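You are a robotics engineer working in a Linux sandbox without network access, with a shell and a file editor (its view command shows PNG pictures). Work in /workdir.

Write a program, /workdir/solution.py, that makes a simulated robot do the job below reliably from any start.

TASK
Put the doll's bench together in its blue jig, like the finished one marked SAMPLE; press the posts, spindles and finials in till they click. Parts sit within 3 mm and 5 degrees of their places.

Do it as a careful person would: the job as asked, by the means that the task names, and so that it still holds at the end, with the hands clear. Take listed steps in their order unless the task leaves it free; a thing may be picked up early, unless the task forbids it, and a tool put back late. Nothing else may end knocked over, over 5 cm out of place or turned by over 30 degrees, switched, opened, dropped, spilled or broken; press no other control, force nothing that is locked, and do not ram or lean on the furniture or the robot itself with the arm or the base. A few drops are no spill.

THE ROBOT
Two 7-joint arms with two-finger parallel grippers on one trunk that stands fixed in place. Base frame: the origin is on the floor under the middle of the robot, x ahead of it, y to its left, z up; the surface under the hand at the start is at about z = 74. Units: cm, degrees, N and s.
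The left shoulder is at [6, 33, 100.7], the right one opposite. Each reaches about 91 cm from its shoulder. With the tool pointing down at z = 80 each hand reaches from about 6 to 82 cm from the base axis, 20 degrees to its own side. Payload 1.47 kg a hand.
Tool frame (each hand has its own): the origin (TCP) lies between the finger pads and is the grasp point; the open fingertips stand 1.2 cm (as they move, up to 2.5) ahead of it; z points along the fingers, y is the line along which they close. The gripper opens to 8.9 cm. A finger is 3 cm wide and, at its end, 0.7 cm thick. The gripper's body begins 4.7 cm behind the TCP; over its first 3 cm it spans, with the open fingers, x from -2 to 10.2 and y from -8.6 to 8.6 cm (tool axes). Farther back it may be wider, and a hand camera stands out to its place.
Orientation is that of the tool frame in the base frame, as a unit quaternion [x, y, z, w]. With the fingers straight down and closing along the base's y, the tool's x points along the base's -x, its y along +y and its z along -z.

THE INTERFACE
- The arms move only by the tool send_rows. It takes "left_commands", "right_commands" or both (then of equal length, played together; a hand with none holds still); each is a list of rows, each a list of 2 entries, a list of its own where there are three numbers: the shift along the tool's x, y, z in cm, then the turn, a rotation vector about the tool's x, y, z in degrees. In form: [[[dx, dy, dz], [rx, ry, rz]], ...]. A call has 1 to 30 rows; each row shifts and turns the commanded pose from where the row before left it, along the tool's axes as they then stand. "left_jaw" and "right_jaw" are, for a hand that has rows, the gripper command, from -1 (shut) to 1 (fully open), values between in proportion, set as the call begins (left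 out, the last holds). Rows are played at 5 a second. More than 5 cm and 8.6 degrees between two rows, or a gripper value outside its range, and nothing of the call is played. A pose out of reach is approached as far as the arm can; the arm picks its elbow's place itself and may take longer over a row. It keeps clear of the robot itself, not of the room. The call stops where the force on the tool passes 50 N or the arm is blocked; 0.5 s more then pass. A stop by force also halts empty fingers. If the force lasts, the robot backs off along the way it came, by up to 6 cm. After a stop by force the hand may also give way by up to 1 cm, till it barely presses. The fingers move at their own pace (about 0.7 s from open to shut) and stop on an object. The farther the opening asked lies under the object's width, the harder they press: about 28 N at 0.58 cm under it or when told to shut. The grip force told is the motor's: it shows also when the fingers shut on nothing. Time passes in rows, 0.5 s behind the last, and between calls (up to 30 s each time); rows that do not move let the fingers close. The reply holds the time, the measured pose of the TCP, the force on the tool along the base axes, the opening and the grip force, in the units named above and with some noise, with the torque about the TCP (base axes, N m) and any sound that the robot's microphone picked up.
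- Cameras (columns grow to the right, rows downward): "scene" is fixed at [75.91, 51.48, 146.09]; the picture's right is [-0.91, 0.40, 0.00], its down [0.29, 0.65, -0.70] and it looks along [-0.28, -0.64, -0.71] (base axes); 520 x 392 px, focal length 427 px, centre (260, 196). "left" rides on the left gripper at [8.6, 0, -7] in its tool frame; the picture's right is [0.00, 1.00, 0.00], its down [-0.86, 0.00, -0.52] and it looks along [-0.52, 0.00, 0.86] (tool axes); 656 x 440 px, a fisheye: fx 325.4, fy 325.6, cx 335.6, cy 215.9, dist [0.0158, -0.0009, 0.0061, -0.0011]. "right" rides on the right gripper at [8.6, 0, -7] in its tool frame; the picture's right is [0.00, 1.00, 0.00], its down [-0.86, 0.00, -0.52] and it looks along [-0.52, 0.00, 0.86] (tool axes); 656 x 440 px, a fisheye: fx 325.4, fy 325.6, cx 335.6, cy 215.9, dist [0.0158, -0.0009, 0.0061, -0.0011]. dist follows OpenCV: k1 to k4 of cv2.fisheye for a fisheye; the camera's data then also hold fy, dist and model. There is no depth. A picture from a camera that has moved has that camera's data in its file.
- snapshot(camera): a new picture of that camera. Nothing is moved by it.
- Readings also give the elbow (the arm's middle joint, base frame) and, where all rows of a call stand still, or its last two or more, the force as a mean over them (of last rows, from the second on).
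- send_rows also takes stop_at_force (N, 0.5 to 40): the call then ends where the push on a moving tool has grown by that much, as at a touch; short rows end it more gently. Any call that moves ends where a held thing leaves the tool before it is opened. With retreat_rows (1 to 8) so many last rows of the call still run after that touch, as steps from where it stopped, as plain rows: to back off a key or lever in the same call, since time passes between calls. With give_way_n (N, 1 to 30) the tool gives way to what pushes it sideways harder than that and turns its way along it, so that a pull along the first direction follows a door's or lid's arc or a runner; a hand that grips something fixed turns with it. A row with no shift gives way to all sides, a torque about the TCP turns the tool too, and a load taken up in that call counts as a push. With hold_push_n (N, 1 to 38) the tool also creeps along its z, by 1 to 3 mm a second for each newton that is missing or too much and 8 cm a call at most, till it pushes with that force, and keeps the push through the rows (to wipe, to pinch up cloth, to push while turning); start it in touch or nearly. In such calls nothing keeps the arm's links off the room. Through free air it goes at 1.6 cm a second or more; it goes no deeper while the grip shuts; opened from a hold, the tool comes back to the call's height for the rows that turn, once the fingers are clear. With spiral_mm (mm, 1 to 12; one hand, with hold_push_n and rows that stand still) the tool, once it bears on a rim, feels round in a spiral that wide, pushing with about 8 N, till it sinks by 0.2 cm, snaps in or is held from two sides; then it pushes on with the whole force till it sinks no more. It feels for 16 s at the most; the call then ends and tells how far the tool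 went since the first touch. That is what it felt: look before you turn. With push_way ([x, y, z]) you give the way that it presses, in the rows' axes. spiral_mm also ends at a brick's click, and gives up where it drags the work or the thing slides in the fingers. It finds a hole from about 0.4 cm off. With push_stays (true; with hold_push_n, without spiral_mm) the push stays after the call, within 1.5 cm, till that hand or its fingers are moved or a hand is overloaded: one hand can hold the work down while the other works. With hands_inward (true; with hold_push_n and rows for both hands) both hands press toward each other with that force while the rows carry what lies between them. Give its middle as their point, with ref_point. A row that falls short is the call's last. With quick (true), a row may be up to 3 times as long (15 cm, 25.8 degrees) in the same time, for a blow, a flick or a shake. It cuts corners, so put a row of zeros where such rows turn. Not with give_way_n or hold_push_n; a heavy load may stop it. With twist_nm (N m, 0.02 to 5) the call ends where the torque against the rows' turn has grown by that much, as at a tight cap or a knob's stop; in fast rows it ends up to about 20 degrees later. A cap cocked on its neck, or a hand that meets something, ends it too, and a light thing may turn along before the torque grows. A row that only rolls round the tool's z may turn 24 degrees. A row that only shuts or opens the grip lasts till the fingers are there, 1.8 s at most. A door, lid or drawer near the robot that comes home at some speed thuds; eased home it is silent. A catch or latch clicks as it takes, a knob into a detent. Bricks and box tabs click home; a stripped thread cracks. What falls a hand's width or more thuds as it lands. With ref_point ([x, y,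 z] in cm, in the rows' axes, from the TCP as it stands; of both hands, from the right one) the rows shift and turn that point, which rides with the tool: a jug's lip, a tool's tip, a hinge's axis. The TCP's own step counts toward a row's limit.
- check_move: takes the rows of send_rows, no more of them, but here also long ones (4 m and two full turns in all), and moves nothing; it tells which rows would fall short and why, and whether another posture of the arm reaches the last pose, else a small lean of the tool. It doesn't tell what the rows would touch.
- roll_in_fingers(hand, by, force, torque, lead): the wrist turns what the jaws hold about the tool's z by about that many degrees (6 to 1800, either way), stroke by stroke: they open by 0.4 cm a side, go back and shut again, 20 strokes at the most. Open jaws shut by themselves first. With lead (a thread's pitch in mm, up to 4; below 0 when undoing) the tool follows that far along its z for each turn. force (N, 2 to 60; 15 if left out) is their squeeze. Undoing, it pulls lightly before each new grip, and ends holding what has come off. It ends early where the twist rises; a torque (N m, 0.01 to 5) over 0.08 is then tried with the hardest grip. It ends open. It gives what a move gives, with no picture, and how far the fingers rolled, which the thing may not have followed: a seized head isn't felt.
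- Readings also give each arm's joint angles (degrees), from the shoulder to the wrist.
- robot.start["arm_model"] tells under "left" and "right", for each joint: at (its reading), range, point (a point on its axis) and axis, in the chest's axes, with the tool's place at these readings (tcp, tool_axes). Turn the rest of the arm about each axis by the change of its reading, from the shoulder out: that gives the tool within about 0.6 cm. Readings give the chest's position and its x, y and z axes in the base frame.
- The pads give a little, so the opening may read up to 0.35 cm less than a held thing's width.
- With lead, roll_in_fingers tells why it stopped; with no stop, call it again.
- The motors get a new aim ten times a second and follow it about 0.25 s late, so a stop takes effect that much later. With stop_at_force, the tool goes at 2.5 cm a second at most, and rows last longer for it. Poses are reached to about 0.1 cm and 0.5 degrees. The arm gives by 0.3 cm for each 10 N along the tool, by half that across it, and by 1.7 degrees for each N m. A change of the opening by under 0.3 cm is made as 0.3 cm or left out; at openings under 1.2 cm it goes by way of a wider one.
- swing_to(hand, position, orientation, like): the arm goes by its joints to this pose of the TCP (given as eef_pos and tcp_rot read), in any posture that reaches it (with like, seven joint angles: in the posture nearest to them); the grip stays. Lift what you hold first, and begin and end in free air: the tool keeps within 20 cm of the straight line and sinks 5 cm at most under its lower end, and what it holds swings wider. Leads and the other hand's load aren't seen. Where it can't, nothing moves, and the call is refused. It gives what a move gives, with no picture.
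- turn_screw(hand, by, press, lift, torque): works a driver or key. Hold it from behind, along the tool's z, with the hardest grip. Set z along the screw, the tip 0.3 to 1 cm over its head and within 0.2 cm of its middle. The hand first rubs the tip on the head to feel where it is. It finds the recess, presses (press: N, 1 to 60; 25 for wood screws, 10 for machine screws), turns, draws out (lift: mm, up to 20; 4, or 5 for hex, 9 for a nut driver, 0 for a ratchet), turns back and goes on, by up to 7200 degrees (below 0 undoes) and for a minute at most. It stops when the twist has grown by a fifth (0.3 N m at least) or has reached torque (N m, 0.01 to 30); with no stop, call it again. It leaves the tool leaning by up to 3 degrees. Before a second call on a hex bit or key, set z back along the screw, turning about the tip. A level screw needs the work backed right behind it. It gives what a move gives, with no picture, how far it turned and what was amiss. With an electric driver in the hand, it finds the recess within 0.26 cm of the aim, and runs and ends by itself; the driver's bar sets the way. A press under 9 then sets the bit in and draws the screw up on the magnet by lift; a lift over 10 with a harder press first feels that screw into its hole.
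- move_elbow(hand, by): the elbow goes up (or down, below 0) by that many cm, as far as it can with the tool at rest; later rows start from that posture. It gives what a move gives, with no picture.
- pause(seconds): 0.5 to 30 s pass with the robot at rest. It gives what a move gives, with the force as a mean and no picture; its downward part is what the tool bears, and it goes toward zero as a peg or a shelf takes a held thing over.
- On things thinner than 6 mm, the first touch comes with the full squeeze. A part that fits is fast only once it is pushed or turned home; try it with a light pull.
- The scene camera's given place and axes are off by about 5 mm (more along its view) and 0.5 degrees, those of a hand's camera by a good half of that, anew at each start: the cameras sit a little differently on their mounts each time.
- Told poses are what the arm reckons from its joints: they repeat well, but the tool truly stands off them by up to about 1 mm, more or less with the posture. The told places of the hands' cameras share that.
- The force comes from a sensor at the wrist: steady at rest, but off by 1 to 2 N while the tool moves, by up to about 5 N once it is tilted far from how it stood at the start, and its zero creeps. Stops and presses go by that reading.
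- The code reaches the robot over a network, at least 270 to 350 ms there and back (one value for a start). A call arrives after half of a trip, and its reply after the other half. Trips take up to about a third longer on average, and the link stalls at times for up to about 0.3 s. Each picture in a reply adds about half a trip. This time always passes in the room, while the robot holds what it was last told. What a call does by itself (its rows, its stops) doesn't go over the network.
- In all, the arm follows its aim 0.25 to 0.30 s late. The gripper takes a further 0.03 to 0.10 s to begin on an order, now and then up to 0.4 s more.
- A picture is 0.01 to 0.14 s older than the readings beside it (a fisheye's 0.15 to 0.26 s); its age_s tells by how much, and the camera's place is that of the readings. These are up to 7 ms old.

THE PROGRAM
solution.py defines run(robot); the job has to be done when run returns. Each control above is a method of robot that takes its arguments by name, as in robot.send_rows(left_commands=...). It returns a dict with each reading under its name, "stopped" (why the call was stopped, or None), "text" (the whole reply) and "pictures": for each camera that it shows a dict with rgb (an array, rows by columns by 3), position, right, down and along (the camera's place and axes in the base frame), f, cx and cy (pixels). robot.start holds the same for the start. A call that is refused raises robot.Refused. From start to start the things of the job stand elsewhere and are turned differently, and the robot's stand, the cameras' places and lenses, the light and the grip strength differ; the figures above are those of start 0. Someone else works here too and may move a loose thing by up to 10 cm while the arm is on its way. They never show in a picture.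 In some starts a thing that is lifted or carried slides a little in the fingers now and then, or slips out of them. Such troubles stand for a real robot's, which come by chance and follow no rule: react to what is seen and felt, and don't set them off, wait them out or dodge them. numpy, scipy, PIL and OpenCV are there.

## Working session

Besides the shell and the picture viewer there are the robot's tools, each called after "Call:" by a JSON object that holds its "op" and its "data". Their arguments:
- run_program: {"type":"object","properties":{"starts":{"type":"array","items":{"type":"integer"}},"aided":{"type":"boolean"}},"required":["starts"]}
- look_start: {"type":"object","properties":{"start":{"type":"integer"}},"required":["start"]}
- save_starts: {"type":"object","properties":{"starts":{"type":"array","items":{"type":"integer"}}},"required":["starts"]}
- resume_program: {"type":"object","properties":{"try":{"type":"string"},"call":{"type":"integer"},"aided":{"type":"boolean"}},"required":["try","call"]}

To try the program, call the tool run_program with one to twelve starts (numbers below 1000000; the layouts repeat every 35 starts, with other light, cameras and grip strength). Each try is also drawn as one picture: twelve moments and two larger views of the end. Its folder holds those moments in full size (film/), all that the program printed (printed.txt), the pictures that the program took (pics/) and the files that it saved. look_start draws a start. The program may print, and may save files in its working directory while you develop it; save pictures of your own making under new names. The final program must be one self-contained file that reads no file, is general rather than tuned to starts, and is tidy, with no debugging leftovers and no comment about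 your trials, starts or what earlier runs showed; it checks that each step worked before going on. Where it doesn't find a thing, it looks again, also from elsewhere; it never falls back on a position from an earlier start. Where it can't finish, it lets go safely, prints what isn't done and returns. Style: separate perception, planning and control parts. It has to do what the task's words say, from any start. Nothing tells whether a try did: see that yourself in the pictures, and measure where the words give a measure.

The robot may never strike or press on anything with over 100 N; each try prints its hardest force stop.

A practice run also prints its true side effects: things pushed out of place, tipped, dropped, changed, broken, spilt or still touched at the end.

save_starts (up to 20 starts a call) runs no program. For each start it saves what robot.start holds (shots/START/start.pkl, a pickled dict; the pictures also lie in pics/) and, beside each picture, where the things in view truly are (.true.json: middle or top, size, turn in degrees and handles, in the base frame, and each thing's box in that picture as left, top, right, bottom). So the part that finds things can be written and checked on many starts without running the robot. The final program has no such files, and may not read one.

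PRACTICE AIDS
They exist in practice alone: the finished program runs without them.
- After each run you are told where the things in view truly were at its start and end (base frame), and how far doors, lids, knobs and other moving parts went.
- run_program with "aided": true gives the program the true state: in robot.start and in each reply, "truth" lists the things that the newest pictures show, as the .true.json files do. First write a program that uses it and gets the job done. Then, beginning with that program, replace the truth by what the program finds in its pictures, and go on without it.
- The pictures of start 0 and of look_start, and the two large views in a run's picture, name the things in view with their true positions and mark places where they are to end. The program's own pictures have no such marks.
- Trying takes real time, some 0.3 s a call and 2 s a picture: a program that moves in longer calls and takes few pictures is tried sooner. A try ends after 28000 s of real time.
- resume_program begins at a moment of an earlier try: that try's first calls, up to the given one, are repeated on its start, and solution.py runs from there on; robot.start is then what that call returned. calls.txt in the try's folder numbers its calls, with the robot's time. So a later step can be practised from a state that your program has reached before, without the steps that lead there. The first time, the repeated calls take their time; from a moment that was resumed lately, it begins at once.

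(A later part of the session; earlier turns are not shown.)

View /workdir/view/a.png

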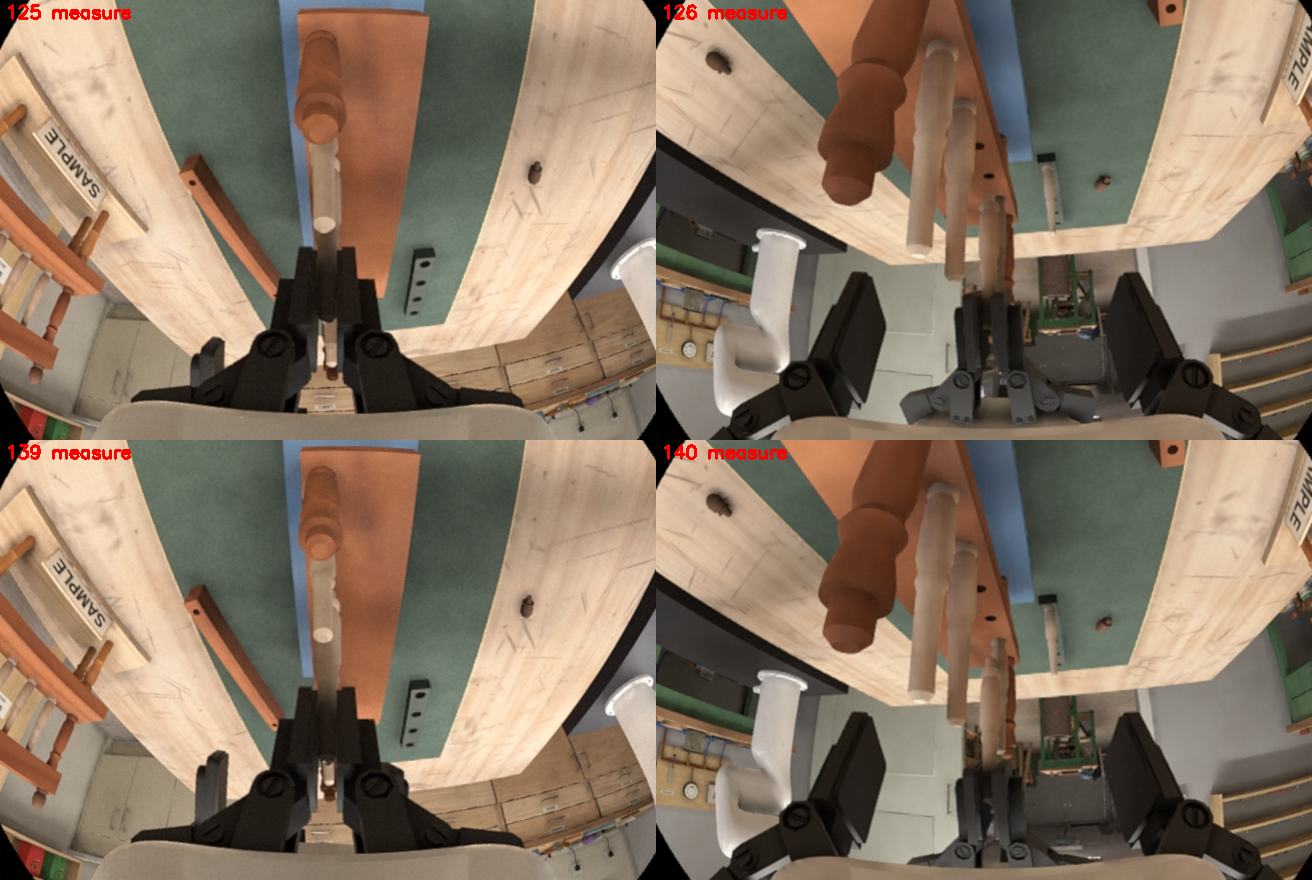

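View /workdir/view/m.png

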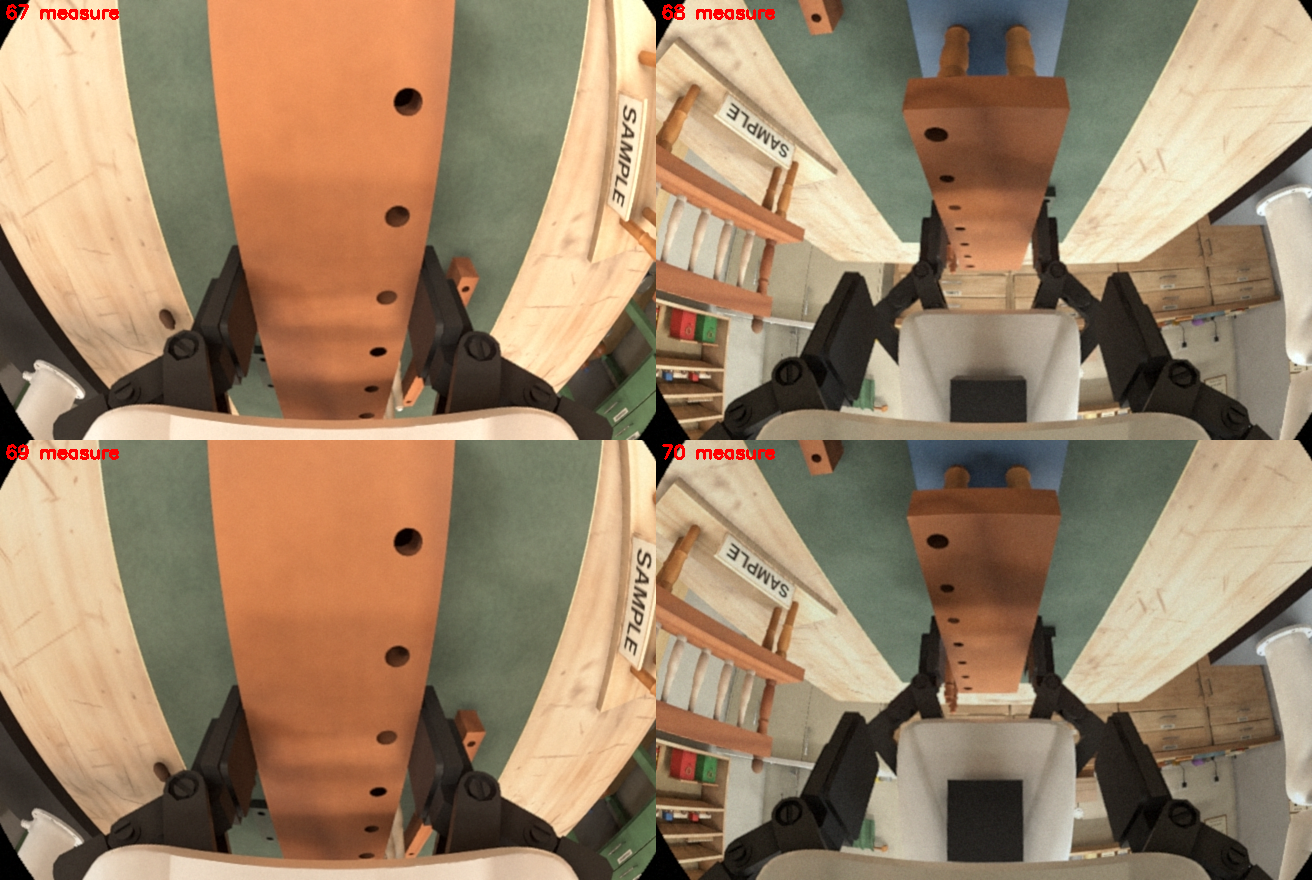

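```bash
cd /workdir && wc -l src/*.py dev/trace.py && cat build.sh && cat src/a_geo.py
```

```text
   143 src/a_geo.py
   240 src/b1_view.py
   195 src/b2_fit.py
   209 src/b3_find.py
   275 src/c1_plan.py
   152 src/c2_grasp.py
   183 src/c3_scene.py
   194 src/d_ctl.py
   171 src/e1_look.py
   217 src/e2_job.py
    73 dev/trace.py
  2052 total
#!/bin/bash
# usage: build.sh [python line to append]   (development build with tracing)
cd /workdir; cat src/[a-e]*.py dev/trace.py > solution.py; echo "$1" >> solution.py; python3 -m py_compile solution.py; python3 -m pyflakes solution.py 2>/dev/null | head
"""Assembles the doll's bench in its jig: legs, seat, posts, spindles, crest rail, finials.

The file has five parts: geometry, perception, planning, control and the job itself.
Lengths are in cm, angles in degrees, and poses are 4 x 4 matrices in the base frame.
"""
from collections import Counter
from dataclasses import dataclass, field, replace
from functools import lru_cache
from itertools import product
from typing import NamedTuple

import cv2
import numpy as np
from scipy.linalg import block_diag
from scipy.ndimage import grey_dilation, maximum_filter1d
from scipy.spatial.transform import Rotation

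# ======================================================================================
# Geometry
# ======================================================================================

X, Y, Z = np.eye(3)


def norm(v):
    return np.sqrt(np.einsum("...i,...i", v, v))


def largest(v):
    """The largest of the three components."""
    return np.maximum(np.maximum(v[..., 0], v[..., 1]), v[..., 2])


def unit(v):
    v = np.asarray(v, float)
    return v / np.maximum(norm(v), 1e-12)[..., None]


def turn(vector):
    """Rotation matrix of a rotation vector in degrees."""
    return Rotation.from_rotvec(np.asarray(vector, float), degrees=True).as_matrix()


def turn_vector(rotation):
    return Rotation.from_matrix(rotation).as_rotvec(degrees=True)


def pose(position=(0, 0, 0), rotation=np.eye(3)):
    frame = np.eye(4)
    frame[:3, :3], frame[:3, 3] = rotation, position
    return frame


def inverse(frame):
    return pose(-frame[:3, :3].T @ frame[:3, 3], frame[:3, :3].T)


def place(frame, points):
    """Points given in a frame, expressed in that frame's parent."""
    return np.asarray(points, float) @ frame[:3, :3].T + frame[:3, 3]


def shifted(frame, by):
    return pose(frame[:3, 3] + by, frame[:3, :3])


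def heading(angle):
    return np.array([np.cos(np.radians(angle)), np.sin(np.radians(angle)), 0.0])


def bearing(vector):
    return np.degrees(np.arctan2(vector[1], vector[0]))


def angle_between(a, b):
    return np.degrees(np.arccos(np.clip(unit(a) @ unit(b), -1, 1)))


def turn_onto(a, b):
    """The smallest rotation that takes direction a to direction b."""
    axis = np.cross(a, b)
    if np.linalg.norm(axis) < 1e-9:
        axis = np.cross(a, X if abs(unit(a)[0]) < 0.9 else Y)
    return turn(unit(axis) * angle_between(a, b))


def axes_from(y, z):
    """Rotation whose second and third columns are y and z."""
    z = unit(z)
    y = unit(y - (y @ z) * z)
    return np.column_stack([np.cross(y, z), y, z])


def distance(a, b):
    """How far two poses lie apart: (cm, degrees)."""
    return (np.linalg.norm(a[:3, 3] - b[:3, 3]),
            np.linalg.norm(turn_vector(a[:3, :3].T @ b[:3, :3])))


def turn_angles(poses, frame):
    """By how many degrees each of the poses is turned from the frame."""
    return np.degrees(Rotation.from_matrix(poses[:, :3, :3] @ frame[:3, :3].T).magnitude())


def between(a, b, step=4.5, step_angle=7.5):
    """Evenly spaced poses from a (left out) to b."""
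    span, angle = distance(a, b)
    count = max(1, int(np.ceil(max(span / step, angle / step_angle))))
    swing = turn_vector(a[:3, :3].T @ b[:3, :3])
    return [pose(a[:3, 3] + (b[:3, 3] - a[:3, 3]) * t, a[:3, :3] @ turn(swing * t))
            for t in np.arange(1, count + 1) / count]


def pointing(azimuth, lean=0.0):
    """Tool rotation with level jaws: fingers lean towards the azimuth, camera behind them."""
    return turn(Z * azimuth) @ turn(-Y * lean) @ np.diag([-1.0, 1.0, -1.0])


@dataclass
class Solid:
    """An obstacle: a box with half sizes, swollen by a radius."""
    frame: np.ndarray
    half: np.ndarray
    radius: float = 0.0

    @staticmethod
    def capsule(a, b, radius):
        return Solid(pose((a + b) / 2, turn_onto(Z, b - a)), Z * np.linalg.norm(b - a) / 2, radius)

    def distances(self, points):
        excess = np.abs((points - self.frame[:3, 3]) @ self.frame[:3, :3]) - self.half
        return norm(np.maximum(excess, 0)) + np.minimum(largest(excess), 0) - self.radius

    def hides(self, eye, points):
        """Which of the points lie behind this solid, seen from the eye."""
        start, rays = (eye - self.frame[:3, 3]) @ self.frame[:3, :3], (points - eye) @ self.frame[:3, :3]
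        rays = np.where(np.abs(rays) < 1e-9, 1e-9, rays)
        half = self.half + 0.9 * self.radius
        one, other = (half - start) / rays, (-half - start) / rays
        enter, leave = largest(np.minimum(one, other)), -largest(-np.maximum(one, other))
        return (enter < leave) & (enter < 0.99) & (leave > 0)
```

```bash
cd /workdir && cat src/b1_view.py src/b2_fit.py
```

```text
# ======================================================================================
# Perception: pictures and shapes
# ======================================================================================

OUTLINE, CREASE, RIM = range(3)


# Materials: least and most warmth (red over blue), and least and most pinkness (both over green),
# counted from the tint of the mat.
BROWN = np.array([0.39, 3.0, -0.3, 1.0])
DUSKY = np.array([0.27, 3.0, -0.1, 1.0])
PALE = np.array([0.14, 0.8, -0.1, 0.5])
BLUE = np.array([-3.0, -0.13, -0.1, 1.0])
GREEN = np.array([-0.15, 0.12, -0.2, 0.16])
GREY = np.array([-0.1, 0.14, 0.05, 0.3])


def likeness(tints, material):
    """From 0 to 1, how well the tints suit the material."""
    inside = np.minimum(tints - material[..., 0::2], material[..., 1::2] - tints)
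    fits = np.clip(0.5 + inside / 0.1, 0, 1)
    return fits[..., 0] * fits[..., 1]


@dataclass
class Camera:
    """What has been learnt about a hand's camera."""
    mount: np.ndarray = field(default_factory=pose)     # its true place, in its told frame
    mat_tint: np.ndarray = field(default_factory=lambda: np.zeros(2))


class View:
    """A picture from a hand's fisheye camera, and where it was taken."""

    def __init__(self, picture, camera, blockers=()):
        axes = np.array([picture["right"], picture["down"], picture["along"]], float).T
        self.told = pose(picture["position"], Rotation.from_matrix(axes).as_matrix())
        self.camera, self.blockers = camera, list(blockers)
        self.correction = pose()    # how far the arm stood off its told place
        self.slack = (0.0, 0.0)     # by how much (cm, degrees) a fit may correct that
        self.focal = np.array([picture["f"], picture["fy"]], float)
        self.centre = np.array([picture["cx"], picture["cy"]], float)
        self.distortion = [*picture["dist"][::-1], 1.0]
        self.image = cv2.GaussianBlur(picture["rgb"].astype(np.float32), (0, 0), 0.6)

    @property
    def frame(self):
        return self.correction @ self.told @ self.camera.mount

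    @property
    def eye(self):
        return self.frame[:3, 3]

    def project(self, points):
        local = place(inverse(self.frame), points)
        aside = np.maximum(norm(local[..., :2]), 1e-9)
        angle = np.arctan2(aside, local[..., 2])
        scale = angle * np.polyval(self.distortion, angle ** 2) / aside
        return local[..., :2] * scale[..., None] * self.focal + self.centre

    def shows(self, points, blockers=()):
        """Which of the points lie within the picture and in the open."""
        pixels = self.project(points)
        seen = ((pixels > 4) & (pixels < np.array(self.image.shape[1::-1]) - 5)).all(-1)
        seen &= norm(pixels - self.centre) < 335
        for solid in [*self.blockers, *blockers]:
            seen &= ~solid.hides(self.eye, points)
        return seen

    def colours(self, pixels):
        flat = pixels.reshape(len(pixels), -1, 2).astype(np.float32)
        found = cv2.remap(self.image, flat, None, cv2.INTER_LINEAR, borderMode=cv2.BORDER_REPLICATE)
        return found.reshape(*pixels.shape[:-1], 3)

    def tints(self, colours):
        """Warmth and pinkness of colours, whatever their brightness and the camera's cast."""
        tints = np.log(colours + 6.0) @ np.float32([[1, 1], [0, -2], [-1, 1]]) - self.camera.mat_tint
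        return np.where(colours[..., :1] > 238, np.maximum(tints, [0.25, 0.1]), tints)  # glare: wood


class Edges(NamedTuple):
    """Points on the edges of a shape, as they show from some place."""
    points: np.ndarray
    directions: np.ndarray
    outward: np.ndarray
    kinds: np.ndarray
    materials: np.ndarray

    @staticmethod
    def of(pieces, material):
        """From pieces (points, direction, outward side, kind)."""
        vectors = [np.vstack([np.broadcast_to(piece[k], piece[0].shape) for piece in pieces])
                   for k in range(3)]
        kinds = np.concatenate([[piece[3]] * len(piece[0]) for piece in pieces])
        return Edges(*vectors, kinds, np.tile(material, (len(kinds), 1)))

    def only(self, which):
        return Edges(*(column[which] for column in self))

    def placed(self, frame):
        return self._replace(points=place(frame, self.points), outward=self.outward @ frame[:3, :3].T,
                             directions=self.directions @ frame[:3, :3].T)


@lru_cache(maxsize=400)
def edges_from(shape, eye):
    return shape.edges(np.array(eye))


def edges_of(shape, frame, eye):
    """The edges of a shape in this frame that show from about where the eye is."""
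    return edges_from(shape, tuple(np.round(2 * place(inverse(frame), eye)) / 2 + 0.01)).placed(frame)


class Block:
    """A box about its middle, with round holes (x, y, radius) in its top and bottom."""

    def __init__(self, name, size, material, top=(), bottom=()):
        self.name, self.half, self.material = name, np.array(size) / 2, material
        self.middle = np.zeros(3)
        self.top, self.bottom = (np.array(holes, float).reshape(-1, 3) for holes in (top, bottom))

    def solids(self, frame, margin=0.0):
        return [Solid(frame, self.half, margin)]

    def lies(self):
        """The ways in which it may lie along x: (rotation, length, width, height)."""
        span, width, height = 2 * self.half
        ways = [(turn(Z * yaw) @ turn(X * roll), span, width, height)
                for roll in (0, 180) for yaw in ((0, 180) if self.top[:, 1].sum() else (0,))]
        return ways + [(turn(X * roll), span, height, width) for roll in (90, -90) if height > width]

    def edges(self, eye):
        found = []
        for a, b, c in ((0, 1, 2), (1, 2, 0), (2, 0, 1)):
            along, first, second = np.eye(3)[[a, b, c]]
            count = int(2.2 * (2 * self.half[a]) ** 0.85) + 3
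            spots = np.linspace(0.15 - self.half[a], self.half[a] - 0.15, count)[:, None]
            for one, other in ((1, 1), (1, -1), (-1, 1), (-1, -1)):
                corner = one * first * self.half[b] + other * second * self.half[c]
                facing = np.array([one * first, other * second]) @ unit(eye - corner)
                if facing.max() > 0 and (facing.min() < 0 or facing.min() > 0.15):
                    found.append((corner + spots * along, along, one * first + other * second,
                                  CREASE if facing.min() > 0 else OUTLINE))
        ring = np.array([heading(angle) for angle in range(0, 360, 24)])
        for side, holes in ((1, self.top), (-1, self.bottom)):
            for x, y, radius in holes:
                middle = np.array([x, y, side * self.half[2]])
                if side * unit(eye - middle)[2] > 0.25:
                    found.append((middle + radius * ring, np.cross(Z, ring), -ring, RIM))
        return Edges.of(found, self.material)


class Lathe:
    """A turned part along z from its lower tip, given by (height, radius) pairs."""

    def __init__(self, name, profile, material, tint):
        self.name, self.profile = name, np.array(profile, float)
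        self.material, self.tint = material, np.array(tint)
        self.length, self.radius = self.profile.max(0)
        self.middle = Z * self.length / 2

    def solids(self, frame, margin=0.0):
        half = np.array([0, 0, self.length / 2 - 0.6 * self.radius])
        return [Solid(frame @ pose(self.middle), half, self.radius + margin)]

    def lies(self):
        return [(turn(Z * yaw) @ turn(Y * 90), self.length, 2 * self.radius, 2 * self.radius)
                for yaw in (0, 180)]

    def radius_at(self, heights):
        return np.interp(heights, *self.profile.T, left=0, right=0)

    def edges(self, eye):
        corners = np.vstack([[0, 0], self.profile, [self.length, 0]])
        slopes = unit(np.diff(corners, axis=0))     # (up, out) along each piece of the profile
        away, towards = np.hypot(*eye[:2]), np.arctan2(eye[1], eye[0])
        found = []
        for start, end, (up, out) in zip(corners, corners[1:], slopes):
            cosine = (start[1] - out * (start[0] - eye[2]) / max(up, 1e-6)) / max(away, 1e-6)
            count = int(np.linalg.norm(end - start) / 0.16 + 0.5)
            if abs(cosine) < 1 and count:
                spots = start + (end - start) * (np.arange(count)[:, None] + 0.5) / count
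                for side in (-1, 1):
                    radial = heading(np.degrees(towards + side * np.arccos(cosine)))
                    found.append((spots[:, :1] * Z + spots[:, 1:] * radial, up * Z + out * radial,
                                  up * radial - out * Z, OUTLINE))
        angles = towards + np.radians(np.arange(6, 360, 12))
        ring = np.column_stack([np.cos(angles), np.sin(angles), 0 * angles])
        for (height, radius), before, after in zip(self.profile, slopes, slopes[1:]):
            points = height * Z + radius * ring
            normals = [up * ring - out * Z for up, out in (before, after)]
            grazed = np.prod([((eye - points) * normal).sum(1) for normal in normals], 0) < 0
            found.append((points[grazed], np.cross(Z, ring[grazed]), sum(normals)[grazed], OUTLINE))
        edges = Edges.of(found, self.material)
        beside = edges.points + 0.03 * unit(edges.outward)
        rays = beside[:, None] + unit(beside - eye)[:, None] * np.linspace(-6, 6, 121)[:, None]
        return edges.only((np.hypot(rays[..., 0], rays[..., 1]) >= self.radius_at(rays[..., 2])).all(1))


class Group:
    """Shapes that stand at fixed places to one another, given as (shape, frame) pairs."""

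    def __init__(self, members):
        self.members, self.middle = members, np.zeros(3)

    def solids(self, frame, margin=0.0):
        return [solid for shape, own in self.members for solid in shape.solids(frame @ own, margin)]

    def edges(self, eye):
        solids, found = self.solids(pose()), []
        for (shape, frame), own in zip(self.members, solids):
            edges = edges_of(shape, frame, eye)
            hidden = [solid.hides(eye, edges.points) for solid in solids if solid is not own]
            found.append(edges.only(~np.any(hidden, 0)) if hidden else edges)
        return Edges(*map(np.concatenate, zip(*found)))


LEG_SPOTS = [(x, y) for x in (-8, 8) for y in (-1.8, 1.8)]
BACK_SPOTS = [(x, 0.43 if abs(x) == 10 else 0.33) for x in (-10, -6.6, -3.3, 0, 3.3, 6.6, 10)]
JIG = Block("jig", (24, 9, 3.4), BLUE, top=[(x, y, 0.615) for x, y in LEG_SPOTS])
SEAT = Block("seat", (23, 5.8, 1.6), BROWN, top=[(x, 1.9, radius) for x, radius in BACK_SPOTS],
             bottom=[(x, y, 0.41) for x, y in LEG_SPOTS])
RAIL = Block("crest rail", (22.6, 1.6, 2.6), BROWN, top=[(-10, 0, 0.32), (10, 0, 0.32)],
             bottom=[(x, 0, radius) for x, radius in BACK_SPOTS])
LEG = Lathe("leg", [
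    (0, 0.41), (0.19, 0.59), (3.28, 0.6), (3.29, 0.65), (3.49, 0.75), (3.81, 0.59), (5.0, 0.75),
    (5.84, 0.81), (6.38, 0.73), (6.84, 0.6), (7.12, 0.78), (7.8, 0.76), (7.81, 0.4), (8.72, 0.39),
    (8.9, 0.22)], BROWN, (0.91, 0.11))
POST = Lathe("post", [
    (0, 0.28), (0.17, 0.44), (1.04, 0.45), (1.05, 0.74), (1.34, 0.75), (1.8, 0.6), (2.12, 0.69),
    (2.44, 0.74), (5.32, 0.73), (5.76, 0.6), (6.07, 0.56), (6.44, 0.73), (6.83, 0.55), (8.04, 0.7),
    (8.05, 0.44), (8.73, 0.44), (8.9, 0.3)], BROWN, (0.85, 0.31))
SPINDLE = Lathe("spindle", [
    (0, 0.19), (0.13, 0.34), (1.04, 0.35), (1.05, 0.59), (1.4, 0.6), (1.66, 0.54), (2.15, 0.6),
    (4.41, 0.6), (5.01, 0.45), (5.34, 0.52), (5.68, 0.42), (8.0, 0.35), (8.76, 0.35), (8.9, 0.22)],
    PALE, (0.27, 0.19))
FINIAL = Lathe("finial", [
    (0, 0.2), (0.15, 0.35), (0.79, 0.35), (0.8, 0.68), (1.04, 0.68), (1.18, 0.63), (1.5, 0.74),
    (1.9, 0.77), (2.3, 0.74), (2.78, 0.51), (3.0, 0.15)], DUSKY, (0.52, 0.28))
# ======================================================================================
# Perception: fitting shapes to pictures
# ======================================================================================

SAMPLING = 0.5      # pixels between the colours read across an edge


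def modes(shift, twist, axes=np.eye(3)):
    """The six ways of being off (shift, turn in radians), as columns one spread long."""
    return block_diag(axes * shift, axes * np.radians(twist))


def motion(step, pivot):
    """The move by a step (shift, turn in radians about the pivot)."""
    rotation = turn(np.degrees(step[3:]))
    return pose(pivot + step[:3] - rotation @ pivot, rotation)


@dataclass
class Guess:
    """A shape at a pose that may be off by the spreads (shift in cm, turn in degrees)."""
    shape: object
    frame: np.ndarray
    shift: object = 0.2
    twist: object = 2.0
    axes: np.ndarray = field(default_factory=lambda: np.eye(3))     # along which they count
    pivot: np.ndarray = field(default_factory=lambda: np.zeros(3))  # in the shape's frame
    support: float = 0.0    # share of the edges in view that the pictures bear out
    seen: int = 0           # number of edge points in view

    @property
    def middle(self):
        return place(self.frame, self.shape.middle)

    @property
    def evidence(self):
        return (self.support - 0.4) * self.seen

    def solids(self, margin=0.0):
        return self.shape.solids(self.frame, margin)

    def modes(self):
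        return modes(self.shift, self.twist, self.axes)

    def move(self, amounts):
        self.frame = motion(self.modes() @ amounts, place(self.frame, self.pivot)) @ self.frame


class Probe:
    """The colours of a view along short lines across the edges of a guess."""

    def __init__(self, view, guess, blockers, reach):
        frame, self.view = guess.frame, view
        edges = edges_of(guess.shape, frame, view.eye)
        across = np.cross(unit(edges.points - view.eye), unit(edges.directions))
        keep = view.shows(edges.points, blockers) & (np.linalg.norm(across, axis=1) > 0.25)
        across = unit(across) * np.sign((across * edges.outward).sum(1, keepdims=True))
        self.points, self.across, self.kinds = edges.points[keep], across[keep], edges.kinds[keep]
        self.pixel = np.linalg.norm(self.points - view.eye, axis=1, keepdims=True) / view.focal[0]
        self.slopes = self.slopes_about(place(frame, guess.pivot)) @ guess.modes()
        self.offsets = np.arange(-reach, reach + SAMPLING / 2, SAMPLING)
        self.scores = self.contrast = np.zeros((0, len(self.offsets)))
        if keep.any():
            self._read(edges.materials[keep, None])

    def slopes_about(self, pivot):
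        """By how many pixels the edge points move for a shift, and for a turn about the pivot."""
        return np.hstack([self.across, np.cross(self.points - pivot, self.across)]) / self.pixel

    def _read(self, materials):
        view, margin = self.view, 4
        middle = view.project(self.points)
        step = view.project(self.points + self.pixel * self.across) - middle
        offsets = self.offsets[0] + SAMPLING * np.arange(-margin, len(self.offsets) + margin)
        colours = view.colours(middle[:, None] + offsets[:, None] * step[:, None])
        like = likeness(view.tints(colours), materials)
        inside, outside = like[:, :-2 * margin], like[:, 2 * margin:]
        change = colours[:, margin + 1:1 - margin] - colours[:, margin - 1:-1 - margin]
        self.contrast = norm(change)
        strength = np.tanh(self.contrast / (0.16 * colours[:, margin:-margin].mean(-1) + 8))
        sharpest = maximum_filter1d(self.contrast, 7, axis=1)
        strength *= (self.contrast / (sharpest + 1e-6)) ** 2
        kinds = self.kinds[:, None]
        self.scores = strength * inside * np.select(
            [kinds == OUTLINE, kinds == CREASE], [1 - 0.5 * outside, 0.6 * outside],
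            change.sum(-1) < 0)

    def rate(self, amounts, blur):
        """How well the edges would be borne out after each of these moves of the guess."""
        scores = grey_dilation(self.scores, structure=-(np.arange(-8, 9)[None] / blur / 4) ** 2)
        index = np.rint((amounts @ self.slopes.T - self.offsets[0]) / SAMPLING).astype(int)
        index = np.clip(index, 0, len(self.offsets) - 1)
        return scores[np.arange(len(scores)), index].sum(1)

    def matches(self, blur):
        """For each point, the offset in pixels of the edge that suits it best, and its score."""
        rows = np.arange(len(self.scores))
        left, middle, right = self.contrast[:, :-2], self.contrast[:, 1:-1], self.contrast[:, 2:]
        scores = self.scores[:, 1:-1] * ((middle >= left) & (middle > right))
        best = (scores / (1 + (self.offsets[1:-1] / blur) ** 2)).argmax(1)
        left, middle, right = left[rows, best], middle[rows, best], right[rows, best]
        fraction = np.clip((right - left) / np.maximum(4 * middle - 2 * left - 2 * right, 1e-6), -1, 1)
        return self.offsets[1:-1][best] + SAMPLING * fraction, scores[rows, best]


def search(guess, views, blockers):
    """Moves a guess to where its edges are best borne out, within its spreads."""
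    chance, moved = np.random.default_rng(0), np.zeros(6)
    for scale in (1.0, 0.3):
        probes = [Probe(view, guess, blockers, 1) for view in views]
        blurs = [np.linalg.norm(probe.slopes, axis=1) for probe in probes]
        if not sum(map(len, blurs)):
            break
        blur = scale * np.percentile(np.concatenate(blurs), 80)
        probes = [Probe(view, guess, blockers, np.ceil(min(3 * blur + 2, 45))) for view in views]
        probes = [probe for probe in probes if len(probe.points)]
        count = sum(len(probe.points) for probe in probes)
        best = np.zeros((1, 6))
        for narrowing in (1.2, 0.5, 0.25, 0.12):
            tries = best[chance.integers(len(best), size=500)]
            tries = np.vstack([best, tries + scale * narrowing * chance.normal(size=tries.shape)])
            rating = sum(probe.rate(tries, max(blur * narrowing / 3, 0.7)) for probe in probes)
            best = tries[np.argsort(0.008 * ((tries + moved) ** 2).sum(1) - rating / count)[:10]]
        guess.move(best[0])
        moved += best[0]
    return moved


def fit(guesses, views, blockers=(), mount=(0.0, 0.0)):
    """Brings the guesses into line with the views.

    Each view may give way by its slack. With mount (cm, degrees) the place of the camera on its
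    hand is corrected as well.
    """
    def in_front(guess):
        return sum((other.solids() for other in guesses if other is not guess), list(blockers))

    # The unknowns, in units of their spreads: six for each guess, each view and the mount, and
    # one for each guess by which blur makes its outline seem wider or narrower.
    count = len(guesses) + len(views) + 1
    size, camera = 6 * count + len(guesses), views[0].camera
    total = np.zeros(size)
    for g, guess in enumerate(guesses):
        total[6 * g:6 * g + 6] = search(guess, views, in_front(guess))
    for v, view in enumerate(views, len(guesses)):
        shift = view.eye - place(inverse(view.correction), view.eye)
        so_far = [*shift, *np.radians(turn_vector(view.correction[:3, :3]))]
        total[6 * v:6 * v + 6] = np.linalg.pinv(modes(*view.slack)) @ so_far
    for reach, blur in ((4, 2.5), (3, 1.5), (2.5, 1.0), (2.5, 1.0)):
        pieces = [(np.zeros((0, size)), [], [], [])]
        for (g, guess), (v, view) in product(enumerate(guesses), enumerate(views, len(guesses))):
            probe = Probe(view, guess, in_front(guess), reach)
            if len(probe.points):
                block, own = np.zeros((len(probe.points), size)), -probe.slopes_about(view.eye)
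                block[:, 6 * g:6 * g + 6] = probe.slopes
                block[:, 6 * v:6 * v + 6] = own @ modes(*view.slack)
                block[:, 6 * count - 6:6 * count] = own @ modes(*mount, view.frame[:3, :3])
                block[:, 6 * count + g] = 0.15 * (probe.kinds == OUTLINE)
                pieces.append((block, *probe.matches(blur), [g] * len(block)))
        rows, offsets, scores, owners = map(np.concatenate, zip(*pieces))
        total[6 * count:] = 0
        step = np.zeros(size)
        for _ in range(6):
            weights = scores / (1 + ((offsets - rows @ step) / (0.6 * blur)) ** 2) ** 2
            step = np.linalg.solve(rows.T * weights @ rows + np.eye(size),
                                   rows.T * weights @ offsets - total)
        total += step
        amounts = step[:6 * count].reshape(count, 6)
        borne_out = (scores > 0.25) & (np.abs(offsets - rows @ step) < 1.0)
        for g, guess in enumerate(guesses):
            guess.move(amounts[g])
            guess.seen = int((owners == g).sum())
            guess.support = borne_out[owners == g].sum() / max(guess.seen, 1)
        for view, own in zip(views, amounts[len(guesses):]):
            view.correction = motion(modes(*view.slack) @ own, view.eye) @ view.correction
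        camera.mount = camera.mount @ motion(modes(*mount) @ amounts[-1], np.zeros(3))


def register(view, guess, slack, blockers=()):
    """Corrects a view so that it agrees on the guess; False if it doesn't bear the guess out."""
    own = replace(guess, shift=0.4, twist=1.0, axes=np.eye(3))
    fit([own], [view], blockers)
    view.correction = guess.frame @ inverse(own.frame) @ view.correction
    view.slack = slack
    return own.support > 0.5 and own.seen > 60


def calibrate(guess, views):
    """Finds how a camera sits on its hand, from views of one thing at different angles."""
    views = [view for view in views if register(view, guess, (0.04, 0.1))]
    if len(views) < 3:
        return False
    for _ in range(2):
        fit([guess], views, mount=(0.3, 0.4))
    return guess.support > 0.7
```

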